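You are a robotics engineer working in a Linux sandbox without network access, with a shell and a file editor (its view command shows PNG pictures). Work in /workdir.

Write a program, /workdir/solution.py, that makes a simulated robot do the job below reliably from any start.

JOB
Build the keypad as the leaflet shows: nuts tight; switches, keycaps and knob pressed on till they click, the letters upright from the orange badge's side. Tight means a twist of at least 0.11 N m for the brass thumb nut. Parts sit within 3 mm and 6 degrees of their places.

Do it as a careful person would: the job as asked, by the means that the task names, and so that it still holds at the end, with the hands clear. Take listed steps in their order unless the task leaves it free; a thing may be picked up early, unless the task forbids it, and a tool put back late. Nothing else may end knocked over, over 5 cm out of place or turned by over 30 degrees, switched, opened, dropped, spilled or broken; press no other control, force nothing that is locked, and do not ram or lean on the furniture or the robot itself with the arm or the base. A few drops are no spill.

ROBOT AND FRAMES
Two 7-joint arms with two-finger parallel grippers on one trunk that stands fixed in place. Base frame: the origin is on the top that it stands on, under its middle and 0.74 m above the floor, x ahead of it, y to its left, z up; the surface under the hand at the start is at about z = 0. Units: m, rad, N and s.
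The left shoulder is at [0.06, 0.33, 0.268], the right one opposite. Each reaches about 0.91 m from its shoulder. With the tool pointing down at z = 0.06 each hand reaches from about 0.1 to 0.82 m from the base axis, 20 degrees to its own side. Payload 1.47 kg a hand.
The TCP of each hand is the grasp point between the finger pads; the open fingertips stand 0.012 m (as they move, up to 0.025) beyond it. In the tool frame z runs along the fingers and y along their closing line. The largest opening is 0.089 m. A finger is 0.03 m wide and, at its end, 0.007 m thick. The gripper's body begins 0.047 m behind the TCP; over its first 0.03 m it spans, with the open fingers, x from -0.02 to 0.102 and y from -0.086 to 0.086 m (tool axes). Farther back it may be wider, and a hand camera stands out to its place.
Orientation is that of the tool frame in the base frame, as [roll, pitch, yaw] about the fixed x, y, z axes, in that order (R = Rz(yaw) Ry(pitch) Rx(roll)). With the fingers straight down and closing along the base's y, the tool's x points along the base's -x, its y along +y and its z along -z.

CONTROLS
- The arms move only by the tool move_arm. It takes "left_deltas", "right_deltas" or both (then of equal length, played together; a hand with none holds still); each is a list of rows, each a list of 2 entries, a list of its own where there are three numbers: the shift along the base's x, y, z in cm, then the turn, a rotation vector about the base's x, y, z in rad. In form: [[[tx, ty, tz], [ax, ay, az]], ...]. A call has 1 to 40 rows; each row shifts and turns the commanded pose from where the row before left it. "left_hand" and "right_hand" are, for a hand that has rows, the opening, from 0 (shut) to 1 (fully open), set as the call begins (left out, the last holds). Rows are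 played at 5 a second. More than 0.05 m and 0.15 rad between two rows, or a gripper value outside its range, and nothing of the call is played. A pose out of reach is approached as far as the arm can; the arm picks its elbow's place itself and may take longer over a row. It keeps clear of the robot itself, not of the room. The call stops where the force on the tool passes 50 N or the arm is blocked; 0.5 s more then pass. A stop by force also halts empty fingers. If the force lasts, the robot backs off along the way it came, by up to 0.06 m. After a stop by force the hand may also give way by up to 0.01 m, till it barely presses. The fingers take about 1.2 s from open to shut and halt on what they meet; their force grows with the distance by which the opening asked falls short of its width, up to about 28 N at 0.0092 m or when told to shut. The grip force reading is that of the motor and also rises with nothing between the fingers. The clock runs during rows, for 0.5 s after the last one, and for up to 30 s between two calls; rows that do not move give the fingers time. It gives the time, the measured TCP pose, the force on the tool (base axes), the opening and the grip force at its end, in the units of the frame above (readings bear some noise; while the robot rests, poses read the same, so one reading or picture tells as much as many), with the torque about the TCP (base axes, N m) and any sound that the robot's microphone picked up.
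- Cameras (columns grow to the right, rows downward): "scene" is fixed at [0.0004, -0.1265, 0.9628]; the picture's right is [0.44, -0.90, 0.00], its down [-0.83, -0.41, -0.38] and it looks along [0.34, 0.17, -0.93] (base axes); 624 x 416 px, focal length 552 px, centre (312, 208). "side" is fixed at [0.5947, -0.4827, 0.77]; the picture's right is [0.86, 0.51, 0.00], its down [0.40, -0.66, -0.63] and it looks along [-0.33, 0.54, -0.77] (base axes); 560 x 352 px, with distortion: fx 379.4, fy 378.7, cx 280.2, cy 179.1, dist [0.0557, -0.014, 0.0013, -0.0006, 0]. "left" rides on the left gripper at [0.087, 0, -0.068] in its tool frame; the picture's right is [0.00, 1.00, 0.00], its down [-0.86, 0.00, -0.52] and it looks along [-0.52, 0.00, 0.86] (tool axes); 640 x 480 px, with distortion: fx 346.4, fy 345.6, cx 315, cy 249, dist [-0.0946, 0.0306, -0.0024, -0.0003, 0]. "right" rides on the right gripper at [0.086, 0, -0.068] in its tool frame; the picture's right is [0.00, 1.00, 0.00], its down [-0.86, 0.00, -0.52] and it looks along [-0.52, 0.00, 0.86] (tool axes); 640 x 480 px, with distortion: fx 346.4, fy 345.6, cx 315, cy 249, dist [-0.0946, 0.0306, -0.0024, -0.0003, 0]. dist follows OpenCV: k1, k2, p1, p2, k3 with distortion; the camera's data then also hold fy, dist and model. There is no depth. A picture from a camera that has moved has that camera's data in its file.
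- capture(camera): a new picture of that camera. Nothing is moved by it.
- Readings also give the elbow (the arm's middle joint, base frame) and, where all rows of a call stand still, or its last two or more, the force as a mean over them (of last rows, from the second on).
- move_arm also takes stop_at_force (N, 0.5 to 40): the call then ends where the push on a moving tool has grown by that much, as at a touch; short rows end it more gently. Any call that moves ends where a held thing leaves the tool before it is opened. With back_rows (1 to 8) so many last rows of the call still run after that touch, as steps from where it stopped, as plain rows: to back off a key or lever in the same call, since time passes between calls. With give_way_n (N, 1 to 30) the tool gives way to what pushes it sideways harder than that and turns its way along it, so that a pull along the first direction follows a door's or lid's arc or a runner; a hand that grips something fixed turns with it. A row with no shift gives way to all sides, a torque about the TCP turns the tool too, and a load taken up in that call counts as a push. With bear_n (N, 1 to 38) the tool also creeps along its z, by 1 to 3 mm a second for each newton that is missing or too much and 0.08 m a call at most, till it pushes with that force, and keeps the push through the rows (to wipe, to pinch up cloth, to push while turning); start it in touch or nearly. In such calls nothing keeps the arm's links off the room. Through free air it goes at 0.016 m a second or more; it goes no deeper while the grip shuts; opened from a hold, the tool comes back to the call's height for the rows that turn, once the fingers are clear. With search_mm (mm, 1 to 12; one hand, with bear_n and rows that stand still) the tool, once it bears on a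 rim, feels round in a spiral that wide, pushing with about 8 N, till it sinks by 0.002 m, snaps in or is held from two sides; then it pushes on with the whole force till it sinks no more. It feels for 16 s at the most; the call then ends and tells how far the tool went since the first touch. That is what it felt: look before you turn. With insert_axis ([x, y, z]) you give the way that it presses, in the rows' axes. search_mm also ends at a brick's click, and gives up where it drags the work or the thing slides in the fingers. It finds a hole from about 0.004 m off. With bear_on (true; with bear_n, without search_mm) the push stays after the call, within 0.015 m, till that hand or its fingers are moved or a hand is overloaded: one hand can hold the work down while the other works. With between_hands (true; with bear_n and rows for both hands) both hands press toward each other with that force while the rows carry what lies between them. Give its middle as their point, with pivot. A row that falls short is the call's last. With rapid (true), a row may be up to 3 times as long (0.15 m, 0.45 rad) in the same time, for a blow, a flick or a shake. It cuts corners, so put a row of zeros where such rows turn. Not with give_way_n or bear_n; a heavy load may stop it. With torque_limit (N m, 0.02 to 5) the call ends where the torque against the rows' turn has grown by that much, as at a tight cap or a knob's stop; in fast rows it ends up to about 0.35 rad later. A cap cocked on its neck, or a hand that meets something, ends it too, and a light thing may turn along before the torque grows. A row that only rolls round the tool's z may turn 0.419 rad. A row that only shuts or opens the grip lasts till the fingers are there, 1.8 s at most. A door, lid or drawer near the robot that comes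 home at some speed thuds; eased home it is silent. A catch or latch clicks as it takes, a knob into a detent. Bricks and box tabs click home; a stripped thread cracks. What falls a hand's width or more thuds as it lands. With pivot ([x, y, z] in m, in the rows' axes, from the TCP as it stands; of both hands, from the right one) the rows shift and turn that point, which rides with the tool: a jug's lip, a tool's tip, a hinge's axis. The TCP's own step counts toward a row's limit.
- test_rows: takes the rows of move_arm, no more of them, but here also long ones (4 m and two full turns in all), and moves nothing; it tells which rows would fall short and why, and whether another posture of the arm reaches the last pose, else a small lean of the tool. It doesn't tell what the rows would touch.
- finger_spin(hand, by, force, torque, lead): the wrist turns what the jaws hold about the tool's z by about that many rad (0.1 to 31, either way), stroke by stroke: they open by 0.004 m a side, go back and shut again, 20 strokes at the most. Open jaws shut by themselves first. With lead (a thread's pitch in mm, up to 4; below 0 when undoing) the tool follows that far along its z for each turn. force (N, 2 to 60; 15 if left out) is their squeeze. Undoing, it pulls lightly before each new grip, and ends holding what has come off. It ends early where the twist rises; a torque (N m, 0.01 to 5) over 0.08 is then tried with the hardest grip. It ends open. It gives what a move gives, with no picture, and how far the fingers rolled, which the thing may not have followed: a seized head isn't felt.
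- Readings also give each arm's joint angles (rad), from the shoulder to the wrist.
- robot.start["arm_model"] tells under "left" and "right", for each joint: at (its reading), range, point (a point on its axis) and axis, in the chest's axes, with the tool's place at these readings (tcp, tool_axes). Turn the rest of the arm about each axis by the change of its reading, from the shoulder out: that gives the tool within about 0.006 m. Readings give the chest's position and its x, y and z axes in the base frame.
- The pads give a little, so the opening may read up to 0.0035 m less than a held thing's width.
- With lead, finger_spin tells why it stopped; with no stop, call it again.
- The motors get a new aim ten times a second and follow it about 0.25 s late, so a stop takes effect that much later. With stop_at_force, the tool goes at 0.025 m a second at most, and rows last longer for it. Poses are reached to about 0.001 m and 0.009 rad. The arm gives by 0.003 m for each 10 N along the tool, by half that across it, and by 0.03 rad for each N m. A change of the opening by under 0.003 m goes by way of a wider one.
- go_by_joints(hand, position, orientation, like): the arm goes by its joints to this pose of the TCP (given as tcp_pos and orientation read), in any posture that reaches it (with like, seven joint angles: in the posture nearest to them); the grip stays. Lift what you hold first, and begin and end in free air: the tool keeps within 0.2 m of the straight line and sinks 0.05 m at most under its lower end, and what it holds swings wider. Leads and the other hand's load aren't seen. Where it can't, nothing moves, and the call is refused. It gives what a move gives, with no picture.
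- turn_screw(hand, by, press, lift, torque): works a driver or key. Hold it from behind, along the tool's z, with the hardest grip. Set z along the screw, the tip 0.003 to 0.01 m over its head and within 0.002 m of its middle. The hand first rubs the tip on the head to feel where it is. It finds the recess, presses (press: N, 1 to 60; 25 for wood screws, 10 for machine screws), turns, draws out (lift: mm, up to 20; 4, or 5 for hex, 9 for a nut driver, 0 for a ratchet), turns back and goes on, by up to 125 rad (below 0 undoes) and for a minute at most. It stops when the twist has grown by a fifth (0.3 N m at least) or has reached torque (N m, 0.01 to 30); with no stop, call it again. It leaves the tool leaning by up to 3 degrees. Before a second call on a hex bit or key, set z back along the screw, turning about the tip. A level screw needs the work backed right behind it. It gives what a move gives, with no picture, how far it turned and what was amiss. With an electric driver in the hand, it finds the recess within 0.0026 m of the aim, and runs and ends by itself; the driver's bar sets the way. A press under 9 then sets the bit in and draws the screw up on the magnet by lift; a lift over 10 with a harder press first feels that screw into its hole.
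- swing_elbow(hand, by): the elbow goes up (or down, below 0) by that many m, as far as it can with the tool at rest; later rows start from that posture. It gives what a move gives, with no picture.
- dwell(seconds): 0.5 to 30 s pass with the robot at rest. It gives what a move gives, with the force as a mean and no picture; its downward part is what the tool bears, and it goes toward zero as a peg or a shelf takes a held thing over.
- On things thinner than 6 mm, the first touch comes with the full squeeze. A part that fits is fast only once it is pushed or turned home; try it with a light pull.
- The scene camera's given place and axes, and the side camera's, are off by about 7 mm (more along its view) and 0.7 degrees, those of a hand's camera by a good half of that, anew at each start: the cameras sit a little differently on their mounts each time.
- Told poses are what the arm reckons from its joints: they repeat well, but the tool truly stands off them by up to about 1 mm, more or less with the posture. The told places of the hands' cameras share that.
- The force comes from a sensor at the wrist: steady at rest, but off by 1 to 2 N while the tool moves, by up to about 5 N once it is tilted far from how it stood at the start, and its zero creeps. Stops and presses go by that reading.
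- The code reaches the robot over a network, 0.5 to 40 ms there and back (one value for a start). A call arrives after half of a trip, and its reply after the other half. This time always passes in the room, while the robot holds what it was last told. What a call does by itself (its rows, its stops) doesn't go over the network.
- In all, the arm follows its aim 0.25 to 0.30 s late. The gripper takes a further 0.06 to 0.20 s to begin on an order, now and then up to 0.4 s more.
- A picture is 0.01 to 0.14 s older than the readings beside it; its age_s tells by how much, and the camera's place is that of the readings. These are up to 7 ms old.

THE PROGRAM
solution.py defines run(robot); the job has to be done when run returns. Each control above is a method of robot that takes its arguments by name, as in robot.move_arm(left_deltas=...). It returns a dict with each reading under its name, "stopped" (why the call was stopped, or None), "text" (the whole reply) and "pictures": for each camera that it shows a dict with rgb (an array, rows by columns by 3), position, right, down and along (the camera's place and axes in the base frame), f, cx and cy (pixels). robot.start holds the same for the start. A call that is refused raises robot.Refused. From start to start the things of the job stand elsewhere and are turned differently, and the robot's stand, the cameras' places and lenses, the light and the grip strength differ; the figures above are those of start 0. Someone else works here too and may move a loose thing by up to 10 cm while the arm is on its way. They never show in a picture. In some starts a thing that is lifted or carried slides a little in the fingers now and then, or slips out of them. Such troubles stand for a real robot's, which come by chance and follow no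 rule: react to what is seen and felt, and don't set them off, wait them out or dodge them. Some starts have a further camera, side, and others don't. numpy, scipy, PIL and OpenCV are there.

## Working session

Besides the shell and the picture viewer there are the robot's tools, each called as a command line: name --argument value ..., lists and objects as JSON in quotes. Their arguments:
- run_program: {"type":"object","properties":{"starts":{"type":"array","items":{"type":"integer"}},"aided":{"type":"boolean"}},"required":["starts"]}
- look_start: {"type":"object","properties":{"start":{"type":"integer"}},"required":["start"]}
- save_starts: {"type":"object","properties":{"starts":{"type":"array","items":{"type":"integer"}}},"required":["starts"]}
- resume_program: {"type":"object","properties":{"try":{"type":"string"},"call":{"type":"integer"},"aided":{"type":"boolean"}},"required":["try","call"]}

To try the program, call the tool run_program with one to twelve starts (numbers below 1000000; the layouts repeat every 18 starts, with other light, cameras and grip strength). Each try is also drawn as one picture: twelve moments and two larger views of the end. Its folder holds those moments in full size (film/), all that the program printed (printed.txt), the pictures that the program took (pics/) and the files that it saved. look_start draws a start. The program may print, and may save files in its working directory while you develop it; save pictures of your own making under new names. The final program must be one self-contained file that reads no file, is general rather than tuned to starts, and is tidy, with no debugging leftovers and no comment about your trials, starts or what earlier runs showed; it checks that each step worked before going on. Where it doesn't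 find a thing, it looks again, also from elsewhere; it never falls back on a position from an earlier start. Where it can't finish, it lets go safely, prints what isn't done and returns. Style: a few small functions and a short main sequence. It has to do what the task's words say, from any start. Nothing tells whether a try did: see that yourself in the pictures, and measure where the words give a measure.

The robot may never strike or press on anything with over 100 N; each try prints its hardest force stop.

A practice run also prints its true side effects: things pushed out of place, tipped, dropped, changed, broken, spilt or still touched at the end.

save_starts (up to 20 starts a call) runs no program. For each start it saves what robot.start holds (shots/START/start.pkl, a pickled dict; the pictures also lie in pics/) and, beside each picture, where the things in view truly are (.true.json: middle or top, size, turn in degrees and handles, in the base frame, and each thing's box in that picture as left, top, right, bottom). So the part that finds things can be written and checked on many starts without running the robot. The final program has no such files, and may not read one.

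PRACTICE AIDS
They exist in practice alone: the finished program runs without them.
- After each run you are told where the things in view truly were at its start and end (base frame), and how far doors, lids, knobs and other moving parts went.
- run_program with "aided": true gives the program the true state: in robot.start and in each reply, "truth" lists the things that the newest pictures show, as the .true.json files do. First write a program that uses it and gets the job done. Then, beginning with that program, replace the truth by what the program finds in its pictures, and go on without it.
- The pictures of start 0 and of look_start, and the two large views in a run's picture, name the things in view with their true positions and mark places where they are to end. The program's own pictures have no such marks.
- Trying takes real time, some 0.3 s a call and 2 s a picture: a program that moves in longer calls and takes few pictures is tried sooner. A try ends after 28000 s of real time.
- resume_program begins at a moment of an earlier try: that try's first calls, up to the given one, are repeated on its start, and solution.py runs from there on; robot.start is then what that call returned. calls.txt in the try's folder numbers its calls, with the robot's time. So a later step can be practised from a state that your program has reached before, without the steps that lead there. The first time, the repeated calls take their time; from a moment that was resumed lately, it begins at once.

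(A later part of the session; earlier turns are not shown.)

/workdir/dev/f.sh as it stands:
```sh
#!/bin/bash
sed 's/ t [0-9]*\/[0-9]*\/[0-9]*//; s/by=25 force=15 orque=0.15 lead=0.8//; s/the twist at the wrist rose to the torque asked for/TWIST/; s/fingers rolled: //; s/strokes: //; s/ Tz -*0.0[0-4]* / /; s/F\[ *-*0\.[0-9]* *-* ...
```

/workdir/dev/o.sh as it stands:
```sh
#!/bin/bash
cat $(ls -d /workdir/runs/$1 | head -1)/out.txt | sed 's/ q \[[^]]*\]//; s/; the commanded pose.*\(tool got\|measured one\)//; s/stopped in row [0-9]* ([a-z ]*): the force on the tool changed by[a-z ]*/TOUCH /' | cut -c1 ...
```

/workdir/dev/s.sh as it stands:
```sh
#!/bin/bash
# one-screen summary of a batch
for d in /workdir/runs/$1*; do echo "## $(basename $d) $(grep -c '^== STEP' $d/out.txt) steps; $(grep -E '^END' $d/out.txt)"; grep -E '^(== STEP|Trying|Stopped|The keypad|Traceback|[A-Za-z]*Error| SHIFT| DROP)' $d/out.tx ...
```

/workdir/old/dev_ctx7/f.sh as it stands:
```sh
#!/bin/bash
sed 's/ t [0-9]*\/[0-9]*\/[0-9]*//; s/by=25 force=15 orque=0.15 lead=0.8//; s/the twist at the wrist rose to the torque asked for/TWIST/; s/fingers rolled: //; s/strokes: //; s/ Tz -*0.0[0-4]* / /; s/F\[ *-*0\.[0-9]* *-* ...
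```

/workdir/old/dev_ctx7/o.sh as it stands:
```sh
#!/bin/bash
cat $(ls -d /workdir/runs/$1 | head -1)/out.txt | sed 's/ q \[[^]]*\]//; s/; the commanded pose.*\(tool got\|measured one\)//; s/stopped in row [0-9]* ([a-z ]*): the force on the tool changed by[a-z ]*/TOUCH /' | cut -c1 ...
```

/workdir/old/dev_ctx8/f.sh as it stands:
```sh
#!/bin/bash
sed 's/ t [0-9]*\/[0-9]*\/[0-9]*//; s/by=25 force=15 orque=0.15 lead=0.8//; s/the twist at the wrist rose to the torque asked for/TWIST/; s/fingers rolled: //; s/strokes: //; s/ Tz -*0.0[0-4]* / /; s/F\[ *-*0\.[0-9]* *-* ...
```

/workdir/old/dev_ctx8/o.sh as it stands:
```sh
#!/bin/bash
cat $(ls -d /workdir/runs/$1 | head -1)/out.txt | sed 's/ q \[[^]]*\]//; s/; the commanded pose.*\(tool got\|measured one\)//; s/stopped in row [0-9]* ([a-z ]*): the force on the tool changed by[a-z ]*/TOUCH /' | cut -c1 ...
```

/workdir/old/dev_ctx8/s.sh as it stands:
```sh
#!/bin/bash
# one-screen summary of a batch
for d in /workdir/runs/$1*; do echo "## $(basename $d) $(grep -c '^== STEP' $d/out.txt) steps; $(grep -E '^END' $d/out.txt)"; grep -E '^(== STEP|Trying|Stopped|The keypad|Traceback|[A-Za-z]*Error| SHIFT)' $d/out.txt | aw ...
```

```bash
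cd /workdir && cat dev/p5_arm.py dev/p6_grasp.py
```

```text
# ------------------------------------------------------------------ arms

class Arm:
    """The kinematics of one arm, for a whole stack of postures at once."""

    def __init__(self, start, side):
        model, chest = start['arm_model'][side], np.array(start['chest position'])
        self.at, self.range = np.array(model['at']), np.array(model['range'])
        self.points, self.axes = model['point'] + chest, unit(np.array(model['axis']))
        self.tool = with_axes(model['tcp'] + chest, model['tool_axes'])

    def place(self, q):
        """The tool's pose, a point on each joint's axis and that axis."""
        T, points, axes = np.tile(np.eye(4), (len(q), 1, 1)), [], []
        for point, axis, angle in zip(self.points, self.axes, (q - self.at).T):
            points.append(apply(T, point))
            axes.append(T[:, :3, :3] @ axis)
            T = T @ pose(point) @ about(axis, angle) @ pose(-point)
        return T @ self.tool, np.stack(points, 1), np.stack(axes, 1)

    def solve(self, T, swivel=0.0):
        """Postures with the elbow up for these tool poses, and how far each is from a joint's limit."""
        out = T[:, :3, 3] - 0.2 * T[:, :3, 2] - self.points[0]
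        q = np.tile([0, 0, swivel, 2.0, 0, 1.14, 0], (len(T), 1))
        q[:, 0] = self.axes[0, 2] * np.arctan2(out[:, 1], out[:, 0])
        now, _, axes = self.place(q)
        q[:, 6] = np.arctan2((np.cross(now[:, :3, 0], T[:, :3, 0]) * axes[:, 6]).sum(1), (now * T)[:, :3, 0].sum(1))
        for _ in range(14):
            now, points, axes = self.place(q)
            error = np.c_[T[:, :3, 3] - now[:, :3, 3], 0.3 * turn_between(now, T)]
            J = np.concatenate([np.cross(axes, now[:, None, :3, 3] - points), 0.3 * axes], 2)
            J[:, 2] = 0
            step = (J @ np.linalg.solve(J.swapaxes(1, 2) @ J + 1e-4 * np.eye(6), error[..., None]))[..., 0]
            q = q + step / np.maximum(1, np.abs(step).max(1, keepdims=True) / 0.5)
        q[:, [0, 4, 6]] = (q[:, [0, 4, 6]] + np.pi) % (2 * np.pi) - np.pi
        spare = np.minimum(q - self.range[:, 0], self.range[:, 1] - q).min(1)
        return q, np.where(norm(error, axis=1) < MM, spare, -1)

    def balls(self, q):
        """Balls over the elbow, the forearm and the wrist."""
        points = self.place(q)[1]
        forearm = points[:, 3:4] + np.linspace(0, 1, 5)[:, None] * (points[:, 5:6] - points[:, 3:4])
        return balls(forearm, [0.105, 0.08, 0.065, 0.06, 0.06])


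# Where the camera is meant to sit on the hand, the joints' margin, the least height for travel, the fingers' play.
MOUNT = with_axes([86.6 * MM, 0, -67.7 * MM], [[0, 1, 0], [-0.856, 0, -0.517], [-0.517, 0, 0.856]])
SPARE, HEADROOM, PLAY = 0.025, 32 * MM, 7 * MM


def hand_pose(at, yaw=0.0, lean=0.0):
    """Fingers down; at yaw 0 the camera is on the robot's side, and a lean above 0 raises it."""
    return pose(at) @ about(Z, yaw) @ DOWN @ about(Y, lean)


def backed(T, length=20 * MM):
    return T @ along(Z, -length)


def hover(T):
    """Where the hand waits before it closes in on a pose."""
    return along(Z, 22 * MM) @ backed(T, 28 * MM)


class Hand:
    """One arm with its gripper and camera. Its load sits at the pose 'hold' in the tool frame."""

    def __init__(self, robot, side, room):
        self.robot, self.side, self.room, self.arm = robot, side, room, Arm(robot.start, side)
        self.sign = 1 if side == 'left' else -1
        self.rests = hand_pose([0.27, 0.4 * self.sign, 0.46], turns(8))
        self.reply, self.mount, self.other, self.parked = robot.start, MOUNT, None, True
        self.aim, self.load, self.hold, self.empty_width = self.tool, None, None, 0.0
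        self.clicked, self.shunned = False, []

    def read(self, name):
        return np.array(self.reply[f'{self.side}_{name}'])

    @property
    def tool(self):
        return pose(self.read('tcp_pos'), Rotation.from_euler('xyz', self.read('orientation')).as_rotvec())

    @property
    def width(self):
        return float(self.read('width'))

    @property
    def stopped(self):
        return self.reply['stopped'] or ''

    def call(self, control, goal=None, **arguments):
        """Works one of the robot's controls, and heeds what is heard and whether the load is lost.
        Tells whether the hand got to its goal."""
        self.reply = control(**arguments)
        arrived = goal is not None and not self.stopped and 'out of reach' not in self.reply['text']
        self.aim = goal if arrived else self.tool
        for sound in re.findall('snap|click|pop', ' '.join(re.findall('heard.*', self.reply['text']))):
            self.clicked = sound != 'pop'
        if self.load and ('left the tool' in self.stopped or self.width < self.empty_width):
            lost, self.load, self.room.surveyed = self.load, None, False
            if lost.kind in LONG:
                lost.pose, lost.sure = self.tool @ self.hold, False
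                self.room.things.append(lost)
            raise Trouble(f'the {lost.kind} has slipped out of the fingers')
        return arrived

    def picture(self):
        return self.robot.capture(camera=self.side)['pictures'][self.side]

    def look(self):
        return View(self.picture(), self.tool, self.mount, self.width)

    def line(self, *stops, step=25 * MM, opening=None, **options):
        """Moves straight from pose to pose. Tells whether it got to the last."""
        rows = []
        for start, stop in zip((self.aim, *stops), stops):
            shift, turn = stop[:3, 3] - start[:3, 3], turn_between(start, stop)
            count = int(np.clip(np.ceil(max(norm(shift) / step, norm(turn) / 0.14)), 1, 40 // len(stops)))
            rows += [[(100 * shift / count).tolist(), (turn / count).tolist()]] * count
        if opening is not None:
            options[self.side + '_hand'] = float(np.clip(opening / OPEN, 0, 1))
        return self.call(self.robot.move_arm, None if 'search_mm' in options else stops[-1], **{self.side + '_deltas': rows}, **options)

    def grip(self, opening):
        self.line(self.aim, opening=opening)

    def advance(self, length, force, step=1 * MM):
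        """Moves along the fingers, or back, till that force is met. Tells whether it went all the way."""
        return self.line(self.aim @ along(Z, length), step=step, stop_at_force=force)

    def withdraw(self):
        """Draws back. A load that turns out to be stuck is left where it was."""
        start = self.aim
        self.line(backed(start), hover(start), step=10 * MM, stop_at_force=18 if self.load and self.load.kind == 'base' else 7)
        if self.load and self.stopped:
            self.line(start, step=3 * MM, stop_at_force=15)
            self.release()
            raise Trouble('the part is stuck')

    def settle(self, T, span):
        """Comes down to the pose, over again till the play of the joints is made up for across that span."""
        aim = T
        for _ in range(3):
            self.line(backed(aim, 8 * MM), aim, step=5 * MM)
            miss, turn = T[:3, 3] - self.tool[:3, 3], turn_between(self.tool, T)
            if norm(miss[:2]) + span * abs(turn[2]) < 0.35 * MM:
                break
            aim = pose(aim[:3, 3] + 0.7 * miss, 0.7 * turn) @ pose(-aim[:3, 3]) @ aim

    def release(self):
        """Lets go of the load and draws back."""
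        self.grip(min(self.width + PLAY, OPEN))
        self.load.pose = self.tool @ self.hold
        self.room.things.append(self.load)
        self.load = None
        self.withdraw()

    @cached_property
    def barred(self):
        """Stretches along the columns and the parked other arm, and how far the robot keeps this hand from each."""
        tool, joints, _ = self.other.arm.place(self.other.arm.solve(self.other.rests[:1])[0])
        shoulder, elbow, wrist = joints[0, [0, 3, 5]]
        return [*((top * [1, 1, 0.175], top, 78 * MM) for top in (self.arm.points[0], shoulder)),
                (shoulder, elbow, 143 * MM), (elbow, wrist, 110 * MM), (wrist, tool[0, :3, 3], 110 * MM)]

    def keeps_off(self, T, own):
        """For each pose, whether these balls of the hand stay as far from the robot itself as the robot insists."""
        points = apply(T, own[..., :3])
        return np.all([from_line(points, a, b) > reach + 0.7 * own[..., 3] for a, b, reach in self.barred], (0, -1))

    def reach(self, T):
        return norm((T[..., :3, 3] - self.arm.points[0])[..., :2], axis=-1)

    def strain(self, T):
        """A cost for reaching far, where the arm is less exact, and for poses like those that did not work."""
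        likeness = (1 - norm(T[:, :3, 3] - other[:3, 3], axis=1) / 0.06 - norm(turn_between(other, T), axis=1) / 0.6
                    for other in self.shunned)
        return 3 * np.maximum(self.reach(T) - 0.45, 0) + sum(3 * np.maximum(like, 0) for like in likeness)

    def arm_room(self, q):
        return self.room.clearance(self.arm.balls(q), self.room.all('columns'))

    def margins(self, q):
        """For each posture, the room to spare in travel: about the hand with its load, about the arm, and underneath."""
        own = hand_balls(round(self.width, 3))
        if self.load:
            own = np.vstack([own, balls(apply(self.hold, self.load.shape.skin), 0)])
        points = apply(self.arm.place(q)[0], own[:, :3])
        hand = self.room.clearance(balls(points, np.maximum(own[:, 3], 10 * MM)))
        return np.c_[hand, self.arm_room(q), points[..., 2].min(-1) - HEADROOM]

    def way_to(self, goal):
        """The postures on the shortest way to the goal that keeps clear of the room and, if it can, of the robot."""
        start, own = self.read('joint angles'), hand_balls(round(self.width, 3))
        least = np.minimum(self.margins(start[None]) - MM, 0)
        home = self.arm.solve(hand_pose([[0.3, 0.17 * self.sign, 0.2]], np.pi))[0][0]
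        middle = (start + goal) / 2
        detours = [[np.r_[(middle + share * (home - middle))[:6], roll]]
                   for share in (0.3, 1) for roll in (middle[6], start[6], goal[6])]
        for wary, way in product((True, False), [[], *detours, [np.r_[home[:6], start[6]], np.r_[home[:6], goal[6]]]]):
            q = np.vstack([np.linspace(a, b, int(np.abs(b - a).max() / 0.05) + 3) for a, b in zip([start, *way], [*way, goal])])
            q = q[np.minimum(np.abs(q - start).max(1), np.abs(q - goal).max(1)) > 0.05]
            if not len(q) or ((self.margins(q) > least).all() and (not wary or self.keeps_off(self.arm.place(q)[0], own).all())):
                return [*way, goal]
        return []

    def travel(self, T):
        """Goes through free air to the pose. Tells whether a way was found."""
        if not self.other.parked:
            self.other.park()
        way = self.way_to(self.arm.solve(T[None])[0][0])
        for posture in way:
            stop = T if posture is way[-1] else self.arm.place(posture[None])[0][0]
            try:
                self.parked = False
                self.call(self.robot.go_by_joints, stop, hand=self.side, position=stop[:3, 3].tolist(), like=posture.tolist(),
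                          orientation=Rotation.from_matrix(stop[:3, :3]).as_euler('xyz').tolist())
            except self.robot.Refused:
                self.shunned.append(T)
                return False
            if self.stopped:
                raise Trouble(f'the {self.side} arm was stopped: {self.stopped}')
        return bool(way)

    def choices(self, poses, costs):
        """A few of the cheapest poses at which the hand can stand, as (cost, index)."""
        q, spare = self.arm.solve(poses)
        costs = costs + self.strain(poses) + 0.1 * norm(q - self.read('joint angles'), axis=1)
        good = np.argsort(costs)
        good = good[((spare > SPARE) & self.keeps_off(poses, hand_balls(round(self.width, 3))))[good]]
        return [(costs[i], i) for i in good[(self.margins(q[good]) > 0).all(1)][:10]] if len(good) else []

    def go(self, poses, costs=0.0):
        """Travels to the best of the poses that can be reached."""
        if not any(self.travel(poses[i]) for _, i in self.choices(poses, costs)):
            raise Trouble(f'the {self.side} arm finds no way to where it is needed')

    def park(self):
        self.go(self.rests)
        self.parked = True

    def crowding(self, poses, shut, loose, part=None, gone=()):
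        """A cost for closing in on each pose and drawing back, with the fingers loose and shut on the part,
        once some things are gone: low where there is room, endless where there is none."""
        q, spare = self.arm.solve(np.vstack([poses, hover(poses)]))
        reached = np.minimum(spare - SPARE, self.arm_room(q)).reshape(2, -1).min(0) > 0
        costs = np.where(reached, self.strain(hover(poses)), np.inf)
        for widths, ignore in ((loose, gone), (shut, [*gone, part])):
            good = np.flatnonzero(costs < np.inf)
            if len(good):
                own = np.array([hand_balls(width) for width in np.broadcast_to(widths, costs.shape)[good].round(3)])[:, None]
                path = np.concatenate([backed(poses[good, None], np.array([0, 4, 10, 20]) * MM), hover(poses[good, None])], 1)
                gaps = self.room.clearance(balls(apply(path, own[..., :3]), own[..., 3]), ignore, within=5 * MM) / MM
                gap = gaps[:, 1:].min(1)
                free = (gaps[:, 0] > -0.8) & (gap > 0.8) & (widths is shut or self.keeps_off(path, own).all(1))
                costs[good] += np.where(free, np.maximum(3 - gap, 0) / 3, np.inf)
        return costs

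    def options(self, poses, shut, loose, costs, part=None):
        """A few of the cheapest poses on which the hand can close in, as (cost, index)."""
        shut, loose, costs = np.broadcast_arrays(shut, loose, costs + 0.1 * norm(turn_between(self.aim, poses), axis=1))
        order, found = np.argsort(costs)[:np.isfinite(costs).sum()][:4000], []
        for batch in np.split(order, range(100, len(order), 100)):
            if len(batch) and not (len(found) > 5 and costs[batch[0]] > min(found)[0] - 0.2):
                total = costs[batch] + self.crowding(poses[batch], shut[batch], loose[batch], part)
                found += [option for option in zip(total, batch) if option[0] < np.inf]
        return sorted(found)[:8]

    def approach(self, poses, costs):
        """Carries the load to just short of the best of the poses, and gives its index."""
        for _, i in self.options(poses, self.width, self.width + PLAY, costs):
            if self.travel(hover(poses[i])):
                return i
        raise Trouble(f'the {self.side} hand finds no room where it is needed')

    def calibrate(self):
        """Learns from pictures of its own fingers where the camera sits."""
        shots = []
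        for opening in (22 * MM, 50 * MM, OPEN):
            self.grip(opening)
            shots.append((self.picture(), self.width))
        mount, share = fit_mount(shots, MOUNT)
        if share < 0.2:
            raise Trouble(f'the {self.side} camera does not show the fingers well')
        self.mount = mount


# ------------------------------------------------------------------ choosing grasps

# The grasps from which a part can go straight to its seat, the best first: the width between the pads, the place
# along the part, and how far above its underside the fingertips end. And how many ways round it fits.
SPREAD = (0, -12, 12, -25, 25)
GRIPS = {
    'base': [(51.4, x, 2) for x in SPREAD],
    'foam': [(42, x, tips) for tips in (-1.5, 0.3) for x in SPREAD],
    'circuit': [(42, x, -2) for x in SPREAD] + [(12, SHAFT[0] + x, 2.2) for x in (0, -6, 6)],
    'plate': [(42, x, 0.5) for x in SPREAD],
    'nut': [(17.7, 0, 3.5)],
    'switch': [(14.5, x, 5.4) for x in (0, -3.5, 3.5)],
    **{colour: [(18.2, x, 2) for x in (0, -4, 4)] for colour in CAPS},
    'knob': [(20, 0, 5)],
}
SYMMETRY = {'nut': 12, 'switch': 4, 'knob': 12}
LEANS = np.arange(-35, 56, 5) * DEG

# The middle of the work, and the least reach for spinning a nut: any nearer, the elbow swings out to the wall.
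MIDDLE, SPINNING = [0.3, 0], 0.26


def spins(kind):
    return about(Z, turns(SYMMETRY.get(kind, 1)))


def upright_holds(kind):
    """The kind's listed grasps as poses of the part in the tool frame, with widths and costs."""
    width, x, tips = np.repeat(GRIPS[kind], 2, axis=0).T * MM
    tools = pose(np.c_[x, 0 * x, tips + tip_reach(width)]) @ DOWN @ about(Z, np.arange(len(x)) * np.pi)
    return inv(tools), width, np.arange(len(x)) // 2 * 0.1


def leaning_holds(kind):
    """The listed grasps, also with the hand leaning on a corner of its fingertips."""
    holds, widths, costs = upright_holds(kind)
    lean = np.array([0, -15, 15, -25, 25, 35])[:, None] * DEG
    tips = along(Z, tip_reach(widths) - 3 * MM)
    holds = along(X, -13.3 * MM * np.sign(lean)) @ tips @ about(Y, -lean) @ inv(tips) @ holds
    return holds.reshape(-1, 4, 4), np.tile(widths, len(lean)), (costs + 3 * np.abs(lean)).ravel()


def release_height(hold, width):
    """How far above its seat a part is let go, so that the fingertips stay above what it is laid on."""
    return np.maximum(tip_reach(width) - hold[..., 2, 3] + 0.5 * MM, 0)


def seating_grasps(hands, part, seat):
    """Tool poses that take the part so that it can go to the seat, with holds, widths, openings and each hand's costs."""
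    holds, widths, costs = upright_holds(part.kind)
    ways = spins(part.kind)[:, None] @ inv(holds)
    holds, widths = np.tile(holds, (len(ways), 1, 1)), np.tile(widths, len(ways))
    at_seat = along(Z, release_height(holds, widths)) @ seat @ ways.reshape(-1, 4, 4)
    costs = [costs + hand.crowding(at_seat, widths, widths + PLAY).reshape(len(ways), -1).min(0)
             + (np.inf if part.kind == 'nut' and hand.reach(seat) < SPINNING else 0) for hand in hands]
    return part.pose @ ways.reshape(-1, 4, 4), holds, widths, widths + PLAY, np.tile(costs, len(ways))


def landings(shape, holds, width):
    """For each hold and each lean of the hand: the cost of setting the part down so, and the TCP's height then."""
    ups = hand_pose([0, 0, 0], 0, LEANS)[:, 2, :3]
    corners = apply(holds, shape.hull.corners)
    part = np.stack([(corners @ up).min(-1) for up in ups], -1)
    fingers = (np.array([(x, 0, tip_reach(width) - 3 * MM) for x in (-13.3 * MM, 13.3 * MM)]) @ ups.T).min(0) - 4 * MM
    heights = -np.minimum(part, fingers)
    tilts = np.arccos(np.clip(holds[..., :3, 2] @ ups.T, -1, 1))
    return tilts / (25 * DEG) + ((part + heights) / (5 * MM)) ** 2 + 0.3 * np.abs(LEANS), heights


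def shifting_grasps(hands, part, wide):
    """Tool poses that take the part, however it lies, so that it can be set down as upright as may be.
    Wide open fingers need more room, but may go nearer to the robot's columns."""
    if part.kind in LONG:
        holds, widths, costs = leaning_holds(part.kind)
        return part.pose @ inv(holds), holds, widths, np.maximum(widths + PLAY, wide * OPEN), [costs] * len(hands)
    shape, width, sides = part.shape, GRIPS[part.kind][0][0] * MM, SYMMETRY.get(part.kind, 4)
    skews = np.array([0, -15, 15, -30, 30] if sides == 4 else [0]) * DEG
    side, skew, lean, shift, depth = grid(turns(sides), skews, LEANS[::2], np.array([0, -5, 5, -10, 10, -14, 14]) * MM,
                                          np.arange(-5, 6, 2.5) * MM).T
    lying = part.pose @ pose(shape.middle) @ about(Z, side)
    across = lying[:, :3, 1]
    tools = hand_pose(part.centre, np.arctan2(-across[:, 0], across[:, 1]) + skew, lean)
    swing = np.cross(across, tools[:, :3, 1])  # how the part turns as the fingers shut on it
    tools = tools @ pose(np.c_[shift, 0 * shift, depth - tip_reach(width)])
    holds = inv(tools) @ pose(part.centre, swing) @ pose(-part.centre) @ lying @ pose(-shape.middle)
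    cheek = np.vstack(list(shape.speckles(600).values()))[:, :3]
    cheek = apply(holds, cheek[cheek[:, 1] > shape.half[1] - 0.7 * MM])
    covered = np.mean((np.abs(cheek[..., 0]) < 14 * MM) & (cheek[..., 2] < tip_reach(width) - 1 * MM), 1)
    tips = apply(tools, np.array([(x, 0, tip_reach(width) - 3 * MM) for x in (-13.3 * MM, 13.3 * MM)]))[..., 2].min(1) - 3 * MM
    good = (covered > 0.06) & (norm(swing, axis=1) < 0.6) & (tips > apply(part.pose, shape.hull.corners)[:, 2].min())
    tools, holds, swing = tools[good], holds[good], norm(swing[good], axis=1)
    costs = 0.3 / covered[good] + 3 * swing + 0.3 * np.abs(lean[good]) + landings(shape, holds, width)[0].min(1)
    return tools, holds, np.full(len(tools), width), np.maximum(width * (1 + 0.7 * swing) + PLAY, wide * OPEN), [costs] * len(hands)


def building_site(room):
    """A flat place for the base near the middle, with as few parts in its way as may be."""
    spots = grid(np.arange(0.24, 0.345, 0.01), np.arange(-0.1, 0.105, 0.01), [0])
    spots[:, 2] = room.ground(spots)
    sites = [Thing('site', pose(spot, np.pi / 2 * Z)) for spot in spots]
    spare = room.leeway(spots[:, None] + np.outer(np.linspace(-80, 80, 33), Y) * MM, room.but(*room.all(*KIT))).min(1)
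    costs = [len(room.litter(site)) for site in sites] + 99 * (spare < 45 * MM) + 10 * norm(spots[:, :2] - MIDDLE, axis=1)
    return sites[costs.argmin()]


def resting_places(hand, sites):
    """Tool poses that set the load down on flat and empty ground, but not on these sites, with their costs."""
    shape, room = hand.load.shape, hand.room
    costs, heights = landings(shape, hand.hold, hand.width)
    spots = grid(np.arange(0.17, 0.44, 0.01), np.arange(-0.33, 0.335, 0.01), [0])
    spots[:, 2] = room.ground(spots)
    leans = np.argsort(costs)[:3 if hand.load.kind in SMALL else 1]
    tools = hand_pose(np.outer(heights[leans], Z), turns(12)[:, None], LEANS[leans])
    tools[..., :2, 3] = -apply(tools @ hand.hold, shape.middle)[..., :2]
    spine = apply(tools @ hand.hold, shape.middle + np.outer(np.linspace(-1, 1, 7), X) * (shape.half[0] - 0.6 * shape.half[1]))
    spine = spots[:, None, None, None] + spine
    spare = room.leeway(spine, [*room.things, *sites]).min(-1) - shape.half[1]
    away = norm(spine[..., :2] - MIDDLE, axis=-1).max(-1)
    costs = costs[leans] + np.maximum(35 * MM - spare, 0) / (15 * MM) + (30 if hand.load.kind == 'base' else 5) * away
    good = np.nonzero((spare > 6 * MM) & (spine[..., 0].min(-1) > 0.16))
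    return pose(spots[good[0]]) @ tools[good[1:]], costs[good]
```

```bash
cd /workdir && dev/s.sh 029 110 30; cat dev/spy.py dev/drop.py
```

```text
## 029_start100 16 steps; END calls 686 t 2516 cpu 94 MB 249
foam: shift base|foam: DROP foam|foam: the foam has slipped out of the fingers.|circuit: shift circuit|plate: DROP plate|plate: the plate has slipped out of the fingers.|plate: shift plate|nut: the fingers do not get down to the nut.|3x switch: shift switch|red: shift red|yellow: DROP yellow|blue: DROP blue|blue: the blue has slipped out of the fingers.|knob: The keypad is built.|
## 029_start101 4 steps; END calls 263 t 700 cpu 65 MB 247
circuit: DROP circuit|circuit: the circuit has slipped out of the fingers.|switch: the base no longer lies as it did.|2x switch: shift base|switch: the base cannot be taken hold of.|switch: shift base|switch: the base cannot be taken hold of.|switch: shift base|switch: the base cannot be taken hold of.|switch: shift base|switch: the base cannot be taken hold of.|switch: shift base|switch: the base cannot be taken hold of.|switch: shift base|switch: the base cannot be taken hold of.|switch: shift base|switch: the base cannot be taken hold of.|switch: shift base|switch: the base cannot be taken hold of.|switch: shift base|switch: the base cannot be taken hold of.|switch: shift base|switch: the base cannot be taken hold of.|switch: shift base|switch: the base cannot be taken hold of.|switch: shift base|switch: the base cannot be taken hold of.|switch: shift base|switch: the base cannot be taken hold of.|switch: shift base|
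## 029_start102 1 steps; END calls 440 t 1268 cpu 170 MB 249
4x foam: the base is not where it was seen.|foam: the left arm finds no way to where it is needed.|15x foam: the base is not where it was seen.|foam: Stopped: the foam could not be fitted. Not done: foam, circuit, plate, nut, nut, switch, switch, switch,|
## 029_start103 14 steps; END calls 686 t 2225 cpu 107 MB 248
foam: shift base|plate: DROP plate|plate: the plate has slipped out of the fingers.|switch: DROP switch|switch: the switch has slipped out of the fingers.|switch: DROP switch|switch: the switch has slipped out of the fingers.|2x switch: the switch is not where it was seen.|switch: shift switch|switch: DROP switch|switch: the switch has slipped out of the fingers.|switch: shift switch|switch: DROP switch|switch: the switch has slipped out of the fingers.|yellow: DROP yellow|yellow: the yellow has slipped out of the fingers.|yellow: shift yellow|knob: The keypad is built.|
## 029_start92 16 steps; END calls 786 t 3196 cpu 132 MB 249
foam: DROP foam|2x foam: the foam has slipped out of the fingers.|foam: shift foam|foam: DROP foam|foam: the foam has slipped out of the fingers.|foam: DROP foam|foam: the foam has slipped out of the fingers.|foam: DROP foam|foam: the foam has slipped out of the fingers.|foam: the fingers do not get down to the foam.|foam: DROP foam|foam: the foam has slipped out of the fingers.|nut: DROP nut|nut: the nut has slipped out of the fingers.|2x nut: shift nut|3x switch: shift switch|switch: the switch no longer lies as it did.|switch: shift switch|yellow: shift yellow|blue: shift blue|knob: The keypad is built.|
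## 029_start93 4 steps; END calls 544 t 1660 cpu 173 MB 253
circuit: DROP circuit|circuit: the circuit has slipped out of the fingers.|switch: shift switch|switch: DROP switch|switch: the switch has slipped out of the fingers.|switch: shift switch|switch: the switch does not go into its place.|switch: DROP switch|switch: the switch has slipped out of the fingers.|15x switch: the base is not where it was seen.|switch: the left arm finds no way to where it is needed.|switch: Stopped: the switch could not be fitted. Not done: switch, switch, switch, switch, switch, red, green,|
## 029_start95 14 steps; END calls 1059 t 3303 cpu 176 MB 251
foam: shift green|foam: shift nut|foam: shift switch|foam: shift base|circuit: DROP circuit|circuit: the circuit has slipped out of the fingers.|circuit: shift circuit|5x circuit: the left hand finds no room where it is needed.|circuit: DROP circuit|circuit: the circuit has slipped out of the fingers.|switch: shift switch|switch: DROP switch|switch: the switch has slipped out of the fingers.|switch: shift switch|switch: DROP switch|switch: the switch has slipped out of the fingers.|2x switch: shift switch|switch: DROP switch|switch: the switch has slipped out of the fingers.|switch: shift switch|switch: the fingers do not get down to the switch.|switch: shift switch|switch: the fingers do not get down to the switch.|switch: shift switch|switch: the fingers do not get down to the switch.|switch: shift switch|switch: the fingers do not get down to the switch.|switch: shift switch|switch: the switch is not where it was seen.|switch: shift switch|
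## 029_start96 16 steps; END calls 853 t 3498 cpu 142 MB 249
circuit: DROP circuit|circuit: the circuit has slipped out of the fingers.|plate: DROP plate|2x plate: the plate has slipped out of the fingers.|plate: shift plate|plate: DROP plate|plate: the plate has slipped out of the fingers.|nut: shift nut|switch: shift switch|switch: DROP switch|switch: the switch has slipped out of the fingers.|switch: DROP switch|switch: the switch has slipped out of the fingers.|2x switch: the switch is not where it was seen.|switch: DROP switch|switch: the switch has slipped out of the fingers.|switch: shift switch|switch: the switch is not where it was seen.|switch: shift switch|switch: the switch does not go into its place.|blue: shift blue|knob: The keypad is built.|
## 029_start97 7 steps; END calls 722 t 2183 cpu 155 MB 250
foam: DROP foam|foam: the foam has slipped out of the fingers.|circuit: DROP circuit|circuit: the circuit has slipped out of the fingers.|plate: DROP plate|plate: the plate has slipped out of the fingers.|switch: DROP switch|switch: the switch has slipped out of the fingers.|switch: shift switch|switch: the switch does not go into its place.|switch: DROP switch|switch: the switch has slipped out of the fingers.|2x switch: shift switch|switch: the base no longer lies as it did.|switch: DROP switch|switch: the switch has slipped out of the fingers.|switch: shift switch|switch: the fingers do not get down to the switch.|switch: shift switch|switch: the fingers do not get down to the switch.|switch: shift switch|switch: the fingers do not get down to the switch.|switch: shift switch|switch: the fingers do not get down to the switch.|switch: shift switch|switch: the fingers do not get down to the switch.|switch: shift switch|switch: the fingers do not get down to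 the switch.|switch: shift switch|switch: the fingers do not get down to the switch.|
## 029_start99 14 steps; END calls 626 t 1955 cpu 103 MB 248
plate: DROP plate|plate: the plate has slipped out of the fingers.|switch: shift switch|green: shift green|green: DROP green|green: the green has slipped out of the fingers.|green: shift green|knob: the fingers do not get down to the knob.|knob: shift knob|knob: DROP knob|knob: the knob has slipped out of the fingers.|4x knob: the knob is not where it was seen.|knob: shift knob|knob: The keypad is built.|


import os, pickle, sys, time, traceback
LIMIT = 4500
np.set_printoptions(precision=1, suppress=True, linewidth=200)
KIND={'keypad base':'base','foam strip':'foam','keypad circuit board':'circuit','switch plate':'plate','brass thumb nut':'nut','key switch':'switch','volume knob':'knob',**{c+' keycap':c for c in CAPS}}
def ps(T): return f'{T[:3,3]*1e3} yaw {np.degrees(np.arctan2(T[1,0],T[0,0])):.1f} tilt {tilt(T)/DEG:.1f}'
class Spy:
    def __init__(s, robot):
        s.r, s.start, s.Refused, s.n, s.truth, s.t0 = robot, robot.start, robot.Refused, 0, [], time.time()
        sys.stdout = open('out.txt', 'w', buffering=1); s.file = open('log.pkl', 'wb'); s.pics = 0
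    def __getattr__(s, name):
        def call(**kw):
            s.n += 1
            if time.time() - s.t0 > LIMIT or os.path.exists('/workdir/stop') or os.path.exists('stop'): raise SystemError('dev stop')
            h = kw.get('hand') or kw.get('camera') or ('left' if 'left_deltas' in kw else 'right')
            brief = ' '.join(f'{k[-5:]}={round(v, 3) if isinstance(v, float) else v}' for k, v in kw.items() if k not in ('hand', 'camera', 'position', 'orientation', 'like') and 'deltas' not in k)
            try: r = getattr(s.r, name)(**kw)
            except s.Refused as e:
                print(f'    #{s.n} {name} {h[0]} REFUSED', np.array(kw.get('position', [0]))*1e3, np.array(kw.get('like',[0])).round(2).tolist(), str(e)[:150]); raise
            if r.get('truth'): s.truth = r['truth']
            if name == 'capture': s.last_pic = r['pictures'][h]; return r
            extra = [l[:110] for l in r['text'].split('\n') if not l.startswith(('left_', 'right_', 'chest', 'time', 'stopped', 'left joints', 'right joints'))]
            T = pose(r[h + '_tcp_pos'], Rotation.from_euler('xyz', r[h + '_orientation']).as_rotvec())
            print(f'    #{s.n} {name[:2]} {h[0]} {T[:3,3]*1e3} y{np.degrees(np.arctan2(T[1,1],T[0,1]))-90:.0f} l{np.degrees(np.arcsin(T[2,0])):.0f} {brief} F{np.array(r[h+"_force"])} Tz {r[h+"_ft_torque"][2]} w {r[h+"_width"]*1e3:.1f}',
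                  f'q {np.array(r[h+"_joint angles"]).round(2).tolist()} t {r["time_s"]:.0f}/{time.time()-s.t0:.0f}/{time.process_time():.0f}', (r['stopped'] or '')[:75], extra or '')
            return r
        return call
SPY = {}
def versus(kind, shape, T):
    c = apply(T, SHAPES[kind].middle); C = [t for t in SPY['r'].truth if KIND.get(t['name']) == kind]
    if not C: return ''
    t = min(C, key=lambda t: norm(t['centre'] - c))
    dy = (np.degrees(np.arctan2(T[1, 0], T[0, 0])) - t['yaw'] + 180) % 360 - 180
    dy = 0 if kind in ('nut', 'knob') else (dy + 45) % 90 - 45 if kind == 'switch' else dy
    return f'ERR {(c - t["centre"]) * 1e3} dy {dy:.1f} true tilt {t["tilt"]}'
def kind_of(shape): return next((k for k, v in SHAPES.items() if v is shape), 'base')
_look = Hand.look
def look(self):
    v = _look(self); s = self.robot; p = dict(s.last_pic); p['rgb'] = cv2.imencode('.png', p['rgb'])[1]; s.pics += 1; v.number = s.pics - 1
    pickle.dump(dict(pic=p, cam=self.side, tool=self.tool, mount=self.mount, width=self.width, truth=s.truth, call=s.n, tag=sys._getframe(1).f_code.co_name,
                     things=[(t.kind, t.pose) for t in self.room.things], fitted=list(self.room.fitted), load=self.load and (self.load.kind, self.hold)), s.file); s.file.flush()
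    return v
Hand.look = look
_fit = fit_edges
def fit_edges(views, shape, T0, *a, **k):
    T, share = _fit(views, shape, T0, *a, **k); who = sys._getframe(1).f_code.co_name
    if who in ('follow', 'bring', 'confirm'):
        d = inv(T0) @ T
        print(f'  {who} {kind_of(shape)} pic {views[-1].number} share {share:.2f} moved {d[:3,3]*1e3} {np.degrees(turn_between(np.eye(4), d))}', versus(kind_of(shape), shape, T))
    return T, share
_locate = locate
def locate(views, part, *a):
    T, share = _locate(views, part, *a)
    if sys._getframe(1).f_code.co_name == 'inspect':
        print(f'  inspect {part.kind} pic {views[-1].number} share {share:.2f} col {colour_score(views, part.shape, T[None], 250)[0]:.2f} {ps(T)}', versus(part.kind, part.shape, T))
    return T, share
def announce(cls, name, tell):
    f = getattr(cls, name)
    def g(self, *a, **k):
        print(tell(self, *a)); return f(self, *a, **k)
    setattr(cls, name, g)
announce(Bench, 'install', lambda b, kind, seat: f'== STEP {kind} call {SPY["r"].n} t {time.time()-SPY["r"].t0:.0f}')
announce(Bench, 'shift', lambda b, part, *a: f' SHIFT {part.kind} {ps(part.pose)}')
announce(Bench, 'close_on', lambda b, hand, part, T, hold, w, o: f' GRASP {part.kind} {hand.side} hold {hold[:3,3]*1e3} w {w*1e3:.0f}')
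_map = map_table
def map_table(views, room):
    _map(views, room); print(' SURVEY', ' '.join(f'{p.kind}({p.centre[0]*1e3:.0f},{p.centre[1]*1e3:.0f})' for p in room.all(*KIT)))
def watch(f):
    def g(hand, gap):
        g0 = gap(); ok = f(hand, gap); print(f' FASTEN {f.__name__} gap {g0*1e3:.1f} -> {gap()*1e3:.1f} {ok}'); return ok
    return g
lay_on, press_on, screw_on = watch(lay_on), watch(press_on), watch(screw_on)
_run = run
def run(robot):
    SPY['r'] = Spy(robot)
    try: _run(SPY['r'])
    except Exception: traceback.print_exc(file=sys.stdout)
    import resource; print('END calls', SPY['r'].n, 't', round(time.time() - SPY['r'].t0), 'cpu', round(time.process_time()), 'MB', resource.getrusage(0).ru_maxrss // 1024)


NUM = int(os.getcwd().rsplit('start', 1)[-1]) if 'start' in os.getcwd() else 0
if NUM % 2: STEPS = [s for s in STEPS if s[0] != 'nut']
DICE, DROPS = np.random.default_rng(NUM), [0]
_call = Hand.call
def call(self, control, goal=None, **a):
    ok = _call(self, control, goal, **a)
    who = [sys._getframe(k).f_code.co_name for k in range(1, 6)]
    if self.load and DROPS[0] < 6 and ok and not {'press_on', 'screw_on', 'lay_on', 'release', 'tighten', 'grip'} & set(who) and DICE.random() < 0.055:
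        DROPS[0] += 1; w = self.width; print(f' DROP {self.load.kind} at {ps(self.tool @ self.hold)} in {who[1:3]}')
        rows = {self.side + '_deltas': [[[0, 0, 0], [0, 0, 0]]]}
        self.robot.move_arm(**rows, **{self.side + '_hand': min((w + 8 * MM) / OPEN, 1)})
        _call(self, self.robot.move_arm, goal, **rows, **{self.side + '_hand': max((w - 12 * MM) / OPEN, 0)})
    return ok
Hand.call = call
```

```bash
cd /workdir && dev/o.sh runs/029_start102 2>/dev/null | head -3; dev/o.sh 029_start102 | dev/f.sh 200 | grep -v '^ #' | head -30
```

```text
== STEP foam call 2 t 5
 SURVEY base(513,-148) circuit(317,-298) yellow(292,-133) red(212,-189) white(164,-251) nut(387,-82) switch(129,-161) switch(312,-191) nut(73,9) blue(73,-254) knob(198,-99) switch(504,-108) green(117,
 inspect base pic 9 share 0.15 col 0.07 [ 543.9 -148.6 -7.7] yaw 169.6 tilt 0.1 ERR [ 279. -148.6 -16.4] dy -100.4 tt 0
Trying again: the base is not where it was seen.
 SURVEY base(517,-96) circuit(317,-299) yellow(293,-135) red(212,-189) switch(311,-192) nut(387,-82) white(165,-248) switch(128,-162) nut(72,9) blue(71,-255) knob(198,-98) switch(591,-95) green(119,55
 inspect base pic 19 share 0.46 col 0.87 [532.2 -80.4 8.2] yaw 91.2 tilt 14.7 ERR [264.1 -81.6 -0.9] dy -178.8 tt 0
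Trying again: the base is not where it was seen.
 SURVEY base(521,-92) circuit(317,-299) yellow(293,-135) white(161,-249) nut(386,-82) red(213,-189) switch(311,-191) switch(128,-162) nut(74,9) knob(198,-98) blue(72,-255) switch(540,-181) switch(490,
 inspect base pic 29 share 0.17 col 0.15 [487. -62.5 4.9] yaw -84.2 tilt 22.5 ERR [227. -63.5 -4.8] dy 5.8 tt 0
Trying again: the base is not where it was seen.
 SURVEY base(522,-86) circuit(317,-299) plate(318,-297) red(212,-189) yellow(292,-135) white(164,-247) nut(386,-82) switch(311,-191) switch(128,-162) knob(198,-98) nut(73,9) blue(73,-255) green(119,54
 inspect base pic 39 share 0.40 col 0.74 [538.2 -80.2 5.3] yaw -89.8 tilt 0.1 ERR [273.2 -80.2 -3.4] dy 0.2 tt 0
Trying again: the base is not where it was seen.
Trying again: the left arm finds no way to where it is needed.
 SURVEY base(524,-85) circuit(317,-299) plate(318,-298) red(212,-189) nut(387,-82) white(163,-249) yellow(293,-135) switch(126,-162) switch(311,-191) blue(71,-254) switch(162,-212) knob(199,-98) switc
 inspect base pic 56 share 0.44 col 0.93 [534.5 -62.4 -7.4] yaw -90.0 tilt 0.0 ERR [269.5 -62.4 -16.1] dy -0.0 tt 0
Trying again: the base is not where it was seen.
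 SURVEY base(524,-86) circuit(317,-299) plate(318,-298) red(212,-189) yellow(292,-135) nut(387,-82) switch(311,-192) white(553,-35) switch(128,-160) nut(73,9) knob(198,-99) blue(69,-254) switch(306,27
 inspect base pic 66 share 0.18 col 0.03 [ 502.4 -110.4 25.1] yaw 92.1 tilt 0.0 ERR [ 237.4 -110.4 16.4] dy -177.9 tt 0
Trying again: the base is not where it was seen.
 SURVEY base(525,-88) circuit(317,-298) plate(318,-297) red(212,-189) yellow(293,-135) white(163,-252) nut(387,-82) switch(312,-191) blue(72,-254) knob(199,-99) switch(162,-242) switch(162,-224) switc
 inspect base pic 76 share 0.40 col 0.84 [543.7 -82. 21.3] yaw 86.2 tilt 18.3 ERR [274.6 -82.4 11.9] dy 176.2 tt 0
Trying again: the base is not where it was seen.
 SURVEY base(527,-85) circuit(317,-298) plate(318,-298) yellow(293,-135) red(212,-189) nut(387,-82) white(164,-249) switch(312,-191) blue(70,-254) switch(129,-162) nut(74,10) knob(199,-99) green(120,5
 inspect base pic 86 share 0.17 col -0.25 [ 510.3 -113.9 6. ] yaw -92.6 tilt 60.4 ERR [ 233.8 -112.8 -9.4] dy -2.6 tt 0
Trying again: the base is not where it was seen.
 SURVEY base(523,-91) circuit(317,-299) plate(317,-298) red(212,-189) yellow(292,-135) nut(386,-82) switch(128,-160) blue(70,-255) switch(311,-192) white(160,-210) nut(221,-465) knob(196,-99) green(12
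 inspect base pic 96 share 0.42 col 0.91 [537.8 -74.9 30.1] yaw -91.6 tilt 22.7 ERR [267.6 -75.3 20.4] dy -1.6 tt 0
Trying again: the base is not where it was seen.
 SURVEY base(523,-91) circuit(317,-299) plate(317,-298) red(212,-189) yellow(292,-135) nut(386,-82) white(302,271) blue(71,-254) switch(129,-163) nut(219,-463) switch(311,-192) knob(198,-99) switch(25
```

```bash
cd /workdir && cat dev/pv.py; cat tmp/y2.py; cat dev/load.py; cat dev/edit.py
```

```text
import sys; sys.path.insert(0,'/workdir/dev')
from load import *
# usage: pv.py run:pic[:kind[:half]] ...   -> tmp/a.png
ims=[]; cache={}
for a in sys.argv[1:]:
    run,n,*rest=a.split(':'); L=cache.setdefault(run,None) or read_log('*'+run); cache[run]=L
    l=L[int(n)]; v=view_of(l); items=[(SHAPES[k],T) for k,T in l['things'] if k in KIT]
    if l['load']: items.append((SHAPES[l['load'][0]],l['tool']@l['load'][1]))
    if rest and rest[0]:
        c=min((v.project(apply(T,s.middle)) for s,T in items if s is SHAPES[rest[0]]),key=lambda c:norm(c-[320,300])); h=int(rest[1]) if len(rest)>1 else 80
        im=overlay(v,items,(c[0]-h,c[1]-h*.75,c[0]+h,c[1]+h*.75),k=max(1,round(210/h)))
    else: im=cv2.resize(overlay(v,items,k=1),(480,360),interpolation=cv2.INTER_AREA)
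    ims.append(text(im,f'{a} {l["tag"]} {l["cam"]}'))
sheet(ims,min(3,len(ims)))
exec(open('/workdir/dev/lab.py').read())
import itertools
def keypad_shape(fitted):
    s=SHAPES['base']
    for (k,at,h) in STEPS[:len(fitted)]: s=s.joined(SHAPES[k],pose(np.r_[at,h]*MM))
    return s
def room_of(l):
    room=Room(); room.fitted=list(l['fitted']); room.things=[Thing(k,T,keypad_shape(l['fitted']) if k=='base' else None) for k,T in l['things'] if k!='cloth']; return room
if __name__=='__main__':
  for r in sys.argv[1:]:
    L=read_log(r); n=0
    for tag,g in itertools.groupby(L,key=lambda l:l['tag']):
        S=list(g)
        if tag!='survey' or len(S)<8 or n>1: continue
        n+=1; V=[view_of(l) for l in S]; t=time.time(); room=room_of(S[0]); map_table(V,room)
        TT=[t for l in S for t in l['truth'] if t['name'] in KIND]; out=''
        for p in room.all(*KIT):
            c=[t for t in TT if KIND[t['name']]==p.kind]; u=min(c,key=lambda t:norm(t['centre']-p.centre)) if c else None
            e=norm((p.centre-u["centre"])[:2])*1e3 if u else 99
            if e>3: out+=f' {p.kind} e{e:.0f} {(p.centre*1e3).round().tolist()};'
        print(r,'fitted',len(room.fitted),'t',round(time.time()-t,1),len(room.all('cloth')),len(room.all(*KIT))+len(room.fitted),out)
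        if not room.fitted:
            site=building_site(room); print('    site',site.centre*1e3,[p.kind for p in room.litter(site)], 'litter',[p.kind for p in room.litter(room.keypad)])
import sys, pickle, glob, time, json, os
for f in sorted(glob.glob('/workdir/dev/p[0-9]_*.py')): exec(compile(open(f).read(),f,'exec'))
np.set_printoptions(precision=3, suppress=True, linewidth=200)
def told_cam(p): return with_axes(p['position'],[p['right'],p['down'],p['along']])
def told_tool(r,h): return pose(r[h+'_tcp_pos'],Rotation.from_euler('xyz',r[h+'_orientation']).as_rotvec())
def overlay(v,items,box=None,k=3,step=1.5*MM):
    """items: (shape,T)"""
    uv=np.vstack([v.edge_points(s,T)[1] for s,T in items]+[np.zeros((0,2))])
    if box is None: box=(0,0,640,480)
    elif np.isscalar(box): c=(uv.max(0)+uv.min(0))/2 if len(uv) else np.array([320,240]); box=(c[0]-box,c[1]-box,c[0]+box,c[1]+box)
    x0,y0=int(box[0]),int(box[1]); w,h=int(round(box[2]-box[0])),int(round(box[3]-box[1]))
    im=cv2.warpAffine(v.rgb[:,:,::-1].astype(np.uint8),np.array([[k,0,-k*x0+(k-1)/2],[0,k,-k*y0+(k-1)/2]],float),(k*w,k*h),flags=cv2.INTER_CUBIC)
    for u in uv: cv2.circle(im,tuple(np.round((k*(u-[x0,y0])+(k-1)/2)*16).astype(int)),12,(255,0,255),-1,cv2.LINE_AA,4)
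    return im
def sheet(ims,cols,path='/workdir/tmp/a.png'):
    h=max(i.shape[0] for i in ims); w=max(i.shape[1] for i in ims)
    out=np.zeros((-(-len(ims)//cols)*h,cols*w,3),np.uint8)
    for n,i in enumerate(ims): out[n//cols*h:n//cols*h+i.shape[0],n%cols*w:n%cols*w+i.shape[1]]=i
    cv2.imwrite(path,out)
def text(im,s,y=12):
    im=np.ascontiguousarray(im); cv2.putText(im,s,(2,y),0,0.42,(0,0,0),3); cv2.putText(im,s,(2,y),0,0.42,(255,255,255),1); return im
def read_log(run):
    out=[]
    with open(glob.glob(f'/workdir/runs/{run}/log.pkl')[0],'rb') as f:
        while True:
            try: out.append(pickle.load(f))
            except Exception: return out
def view_of(l):
    p=dict(l['pic']); p['rgb']=cv2.imdecode(p['rgb'],1); return View(p,l['tool'],l['mount'],l['width'])
def ps(T): return f'{(T[:3,3]*1e3).round(1)} {np.degrees(Rotation.from_matrix(T[:3,:3]).as_euler("xyz")).round(1)}'
def rectify(v,F,a,b,k=2.0,ticks=20,gamma=0.7):
    """plane x-y of frame F; a,b ranges in mm; a runs right, b runs up"""
    A=np.arange(a[0],a[1],1/k); B=np.arange(b[1],b[0],-1/k)
    P=np.stack([*np.meshgrid(A,B),np.zeros((len(B),len(A)))],-1)*MM
    uv=v.project(apply(F,P)).astype(np.float32)
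    im=cv2.remap(np.uint8(255*(v.rgb[:,:,::-1]/255)**gamma),uv,None,cv2.INTER_CUBIC)
    if ticks:
        o=im.copy()
        for x in range(-1000,1000,ticks):
            if a[0]<=x<a[1]: cv2.line(o,(int((x-a[0])*k),0),(int((x-a[0])*k),len(B)),(255,0,255),1); cv2.putText(im,str(x),(int((x-a[0])*k)+1,10),0,0.3,(0,0,255)); cv2.putText(o,str(x),(int((x-a[0])*k)+1,10),0,0.3,(0,0,255))
            if b[0]<=x<b[1]: cv2.line(o,(0,int((b[1]-x)*k)),(len(A),int((b[1]-x)*k)),(255,0,255),1); cv2.putText(im,str(x),(1,int((b[1]-x)*k)-1),0,0.3,(0,0,255)); cv2.putText(o,str(x),(1,int((b[1]-x)*k)-1),0,0.3,(0,0,255))
        im=cv2.addWeighted(im,0.7,o,0.3,0)
    return im
def sub(path, old, new):
    s = open(path).read(); assert s.count(old) == 1, (path, s.count(old), old); open(path, 'w').write(s.replace(old, new))
def cut(path, start, end, new):
    s = open(path).read(); assert s.count(start) == 1, (start, s.count(start)); i = s.index(start); j = s.index(end, i) if end else len(s); open(path, 'w').write(s[:i] + new + s[j:])
p1, p2, p3, p4, p5, p6, p7 = ['/workdir/dev/' + n + '.py' for n in 'p1_geometry p2_view p3_room p4_find p5_arm p6_grasp p7_job'.split()]
```

```bash
cd /workdir && python3 dev/pv.py 029_start102:0 029_start102:1 029_start102:3 029_start102:4 029_start102:5 029_start102:7; dev/o.sh 029_start102 2000 | grep SURVEY | head -1
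```

```text
 SURVEY base(513,-148) circuit(317,-298) yellow(292,-133) red(212,-189) white(164,-251) nut(387,-82) switch(129,-161) switch(312,-191) nut(73,9) blue(73,-254) knob(198,-99) switch(504,-108) green(117,56) switch(500,-99)
```

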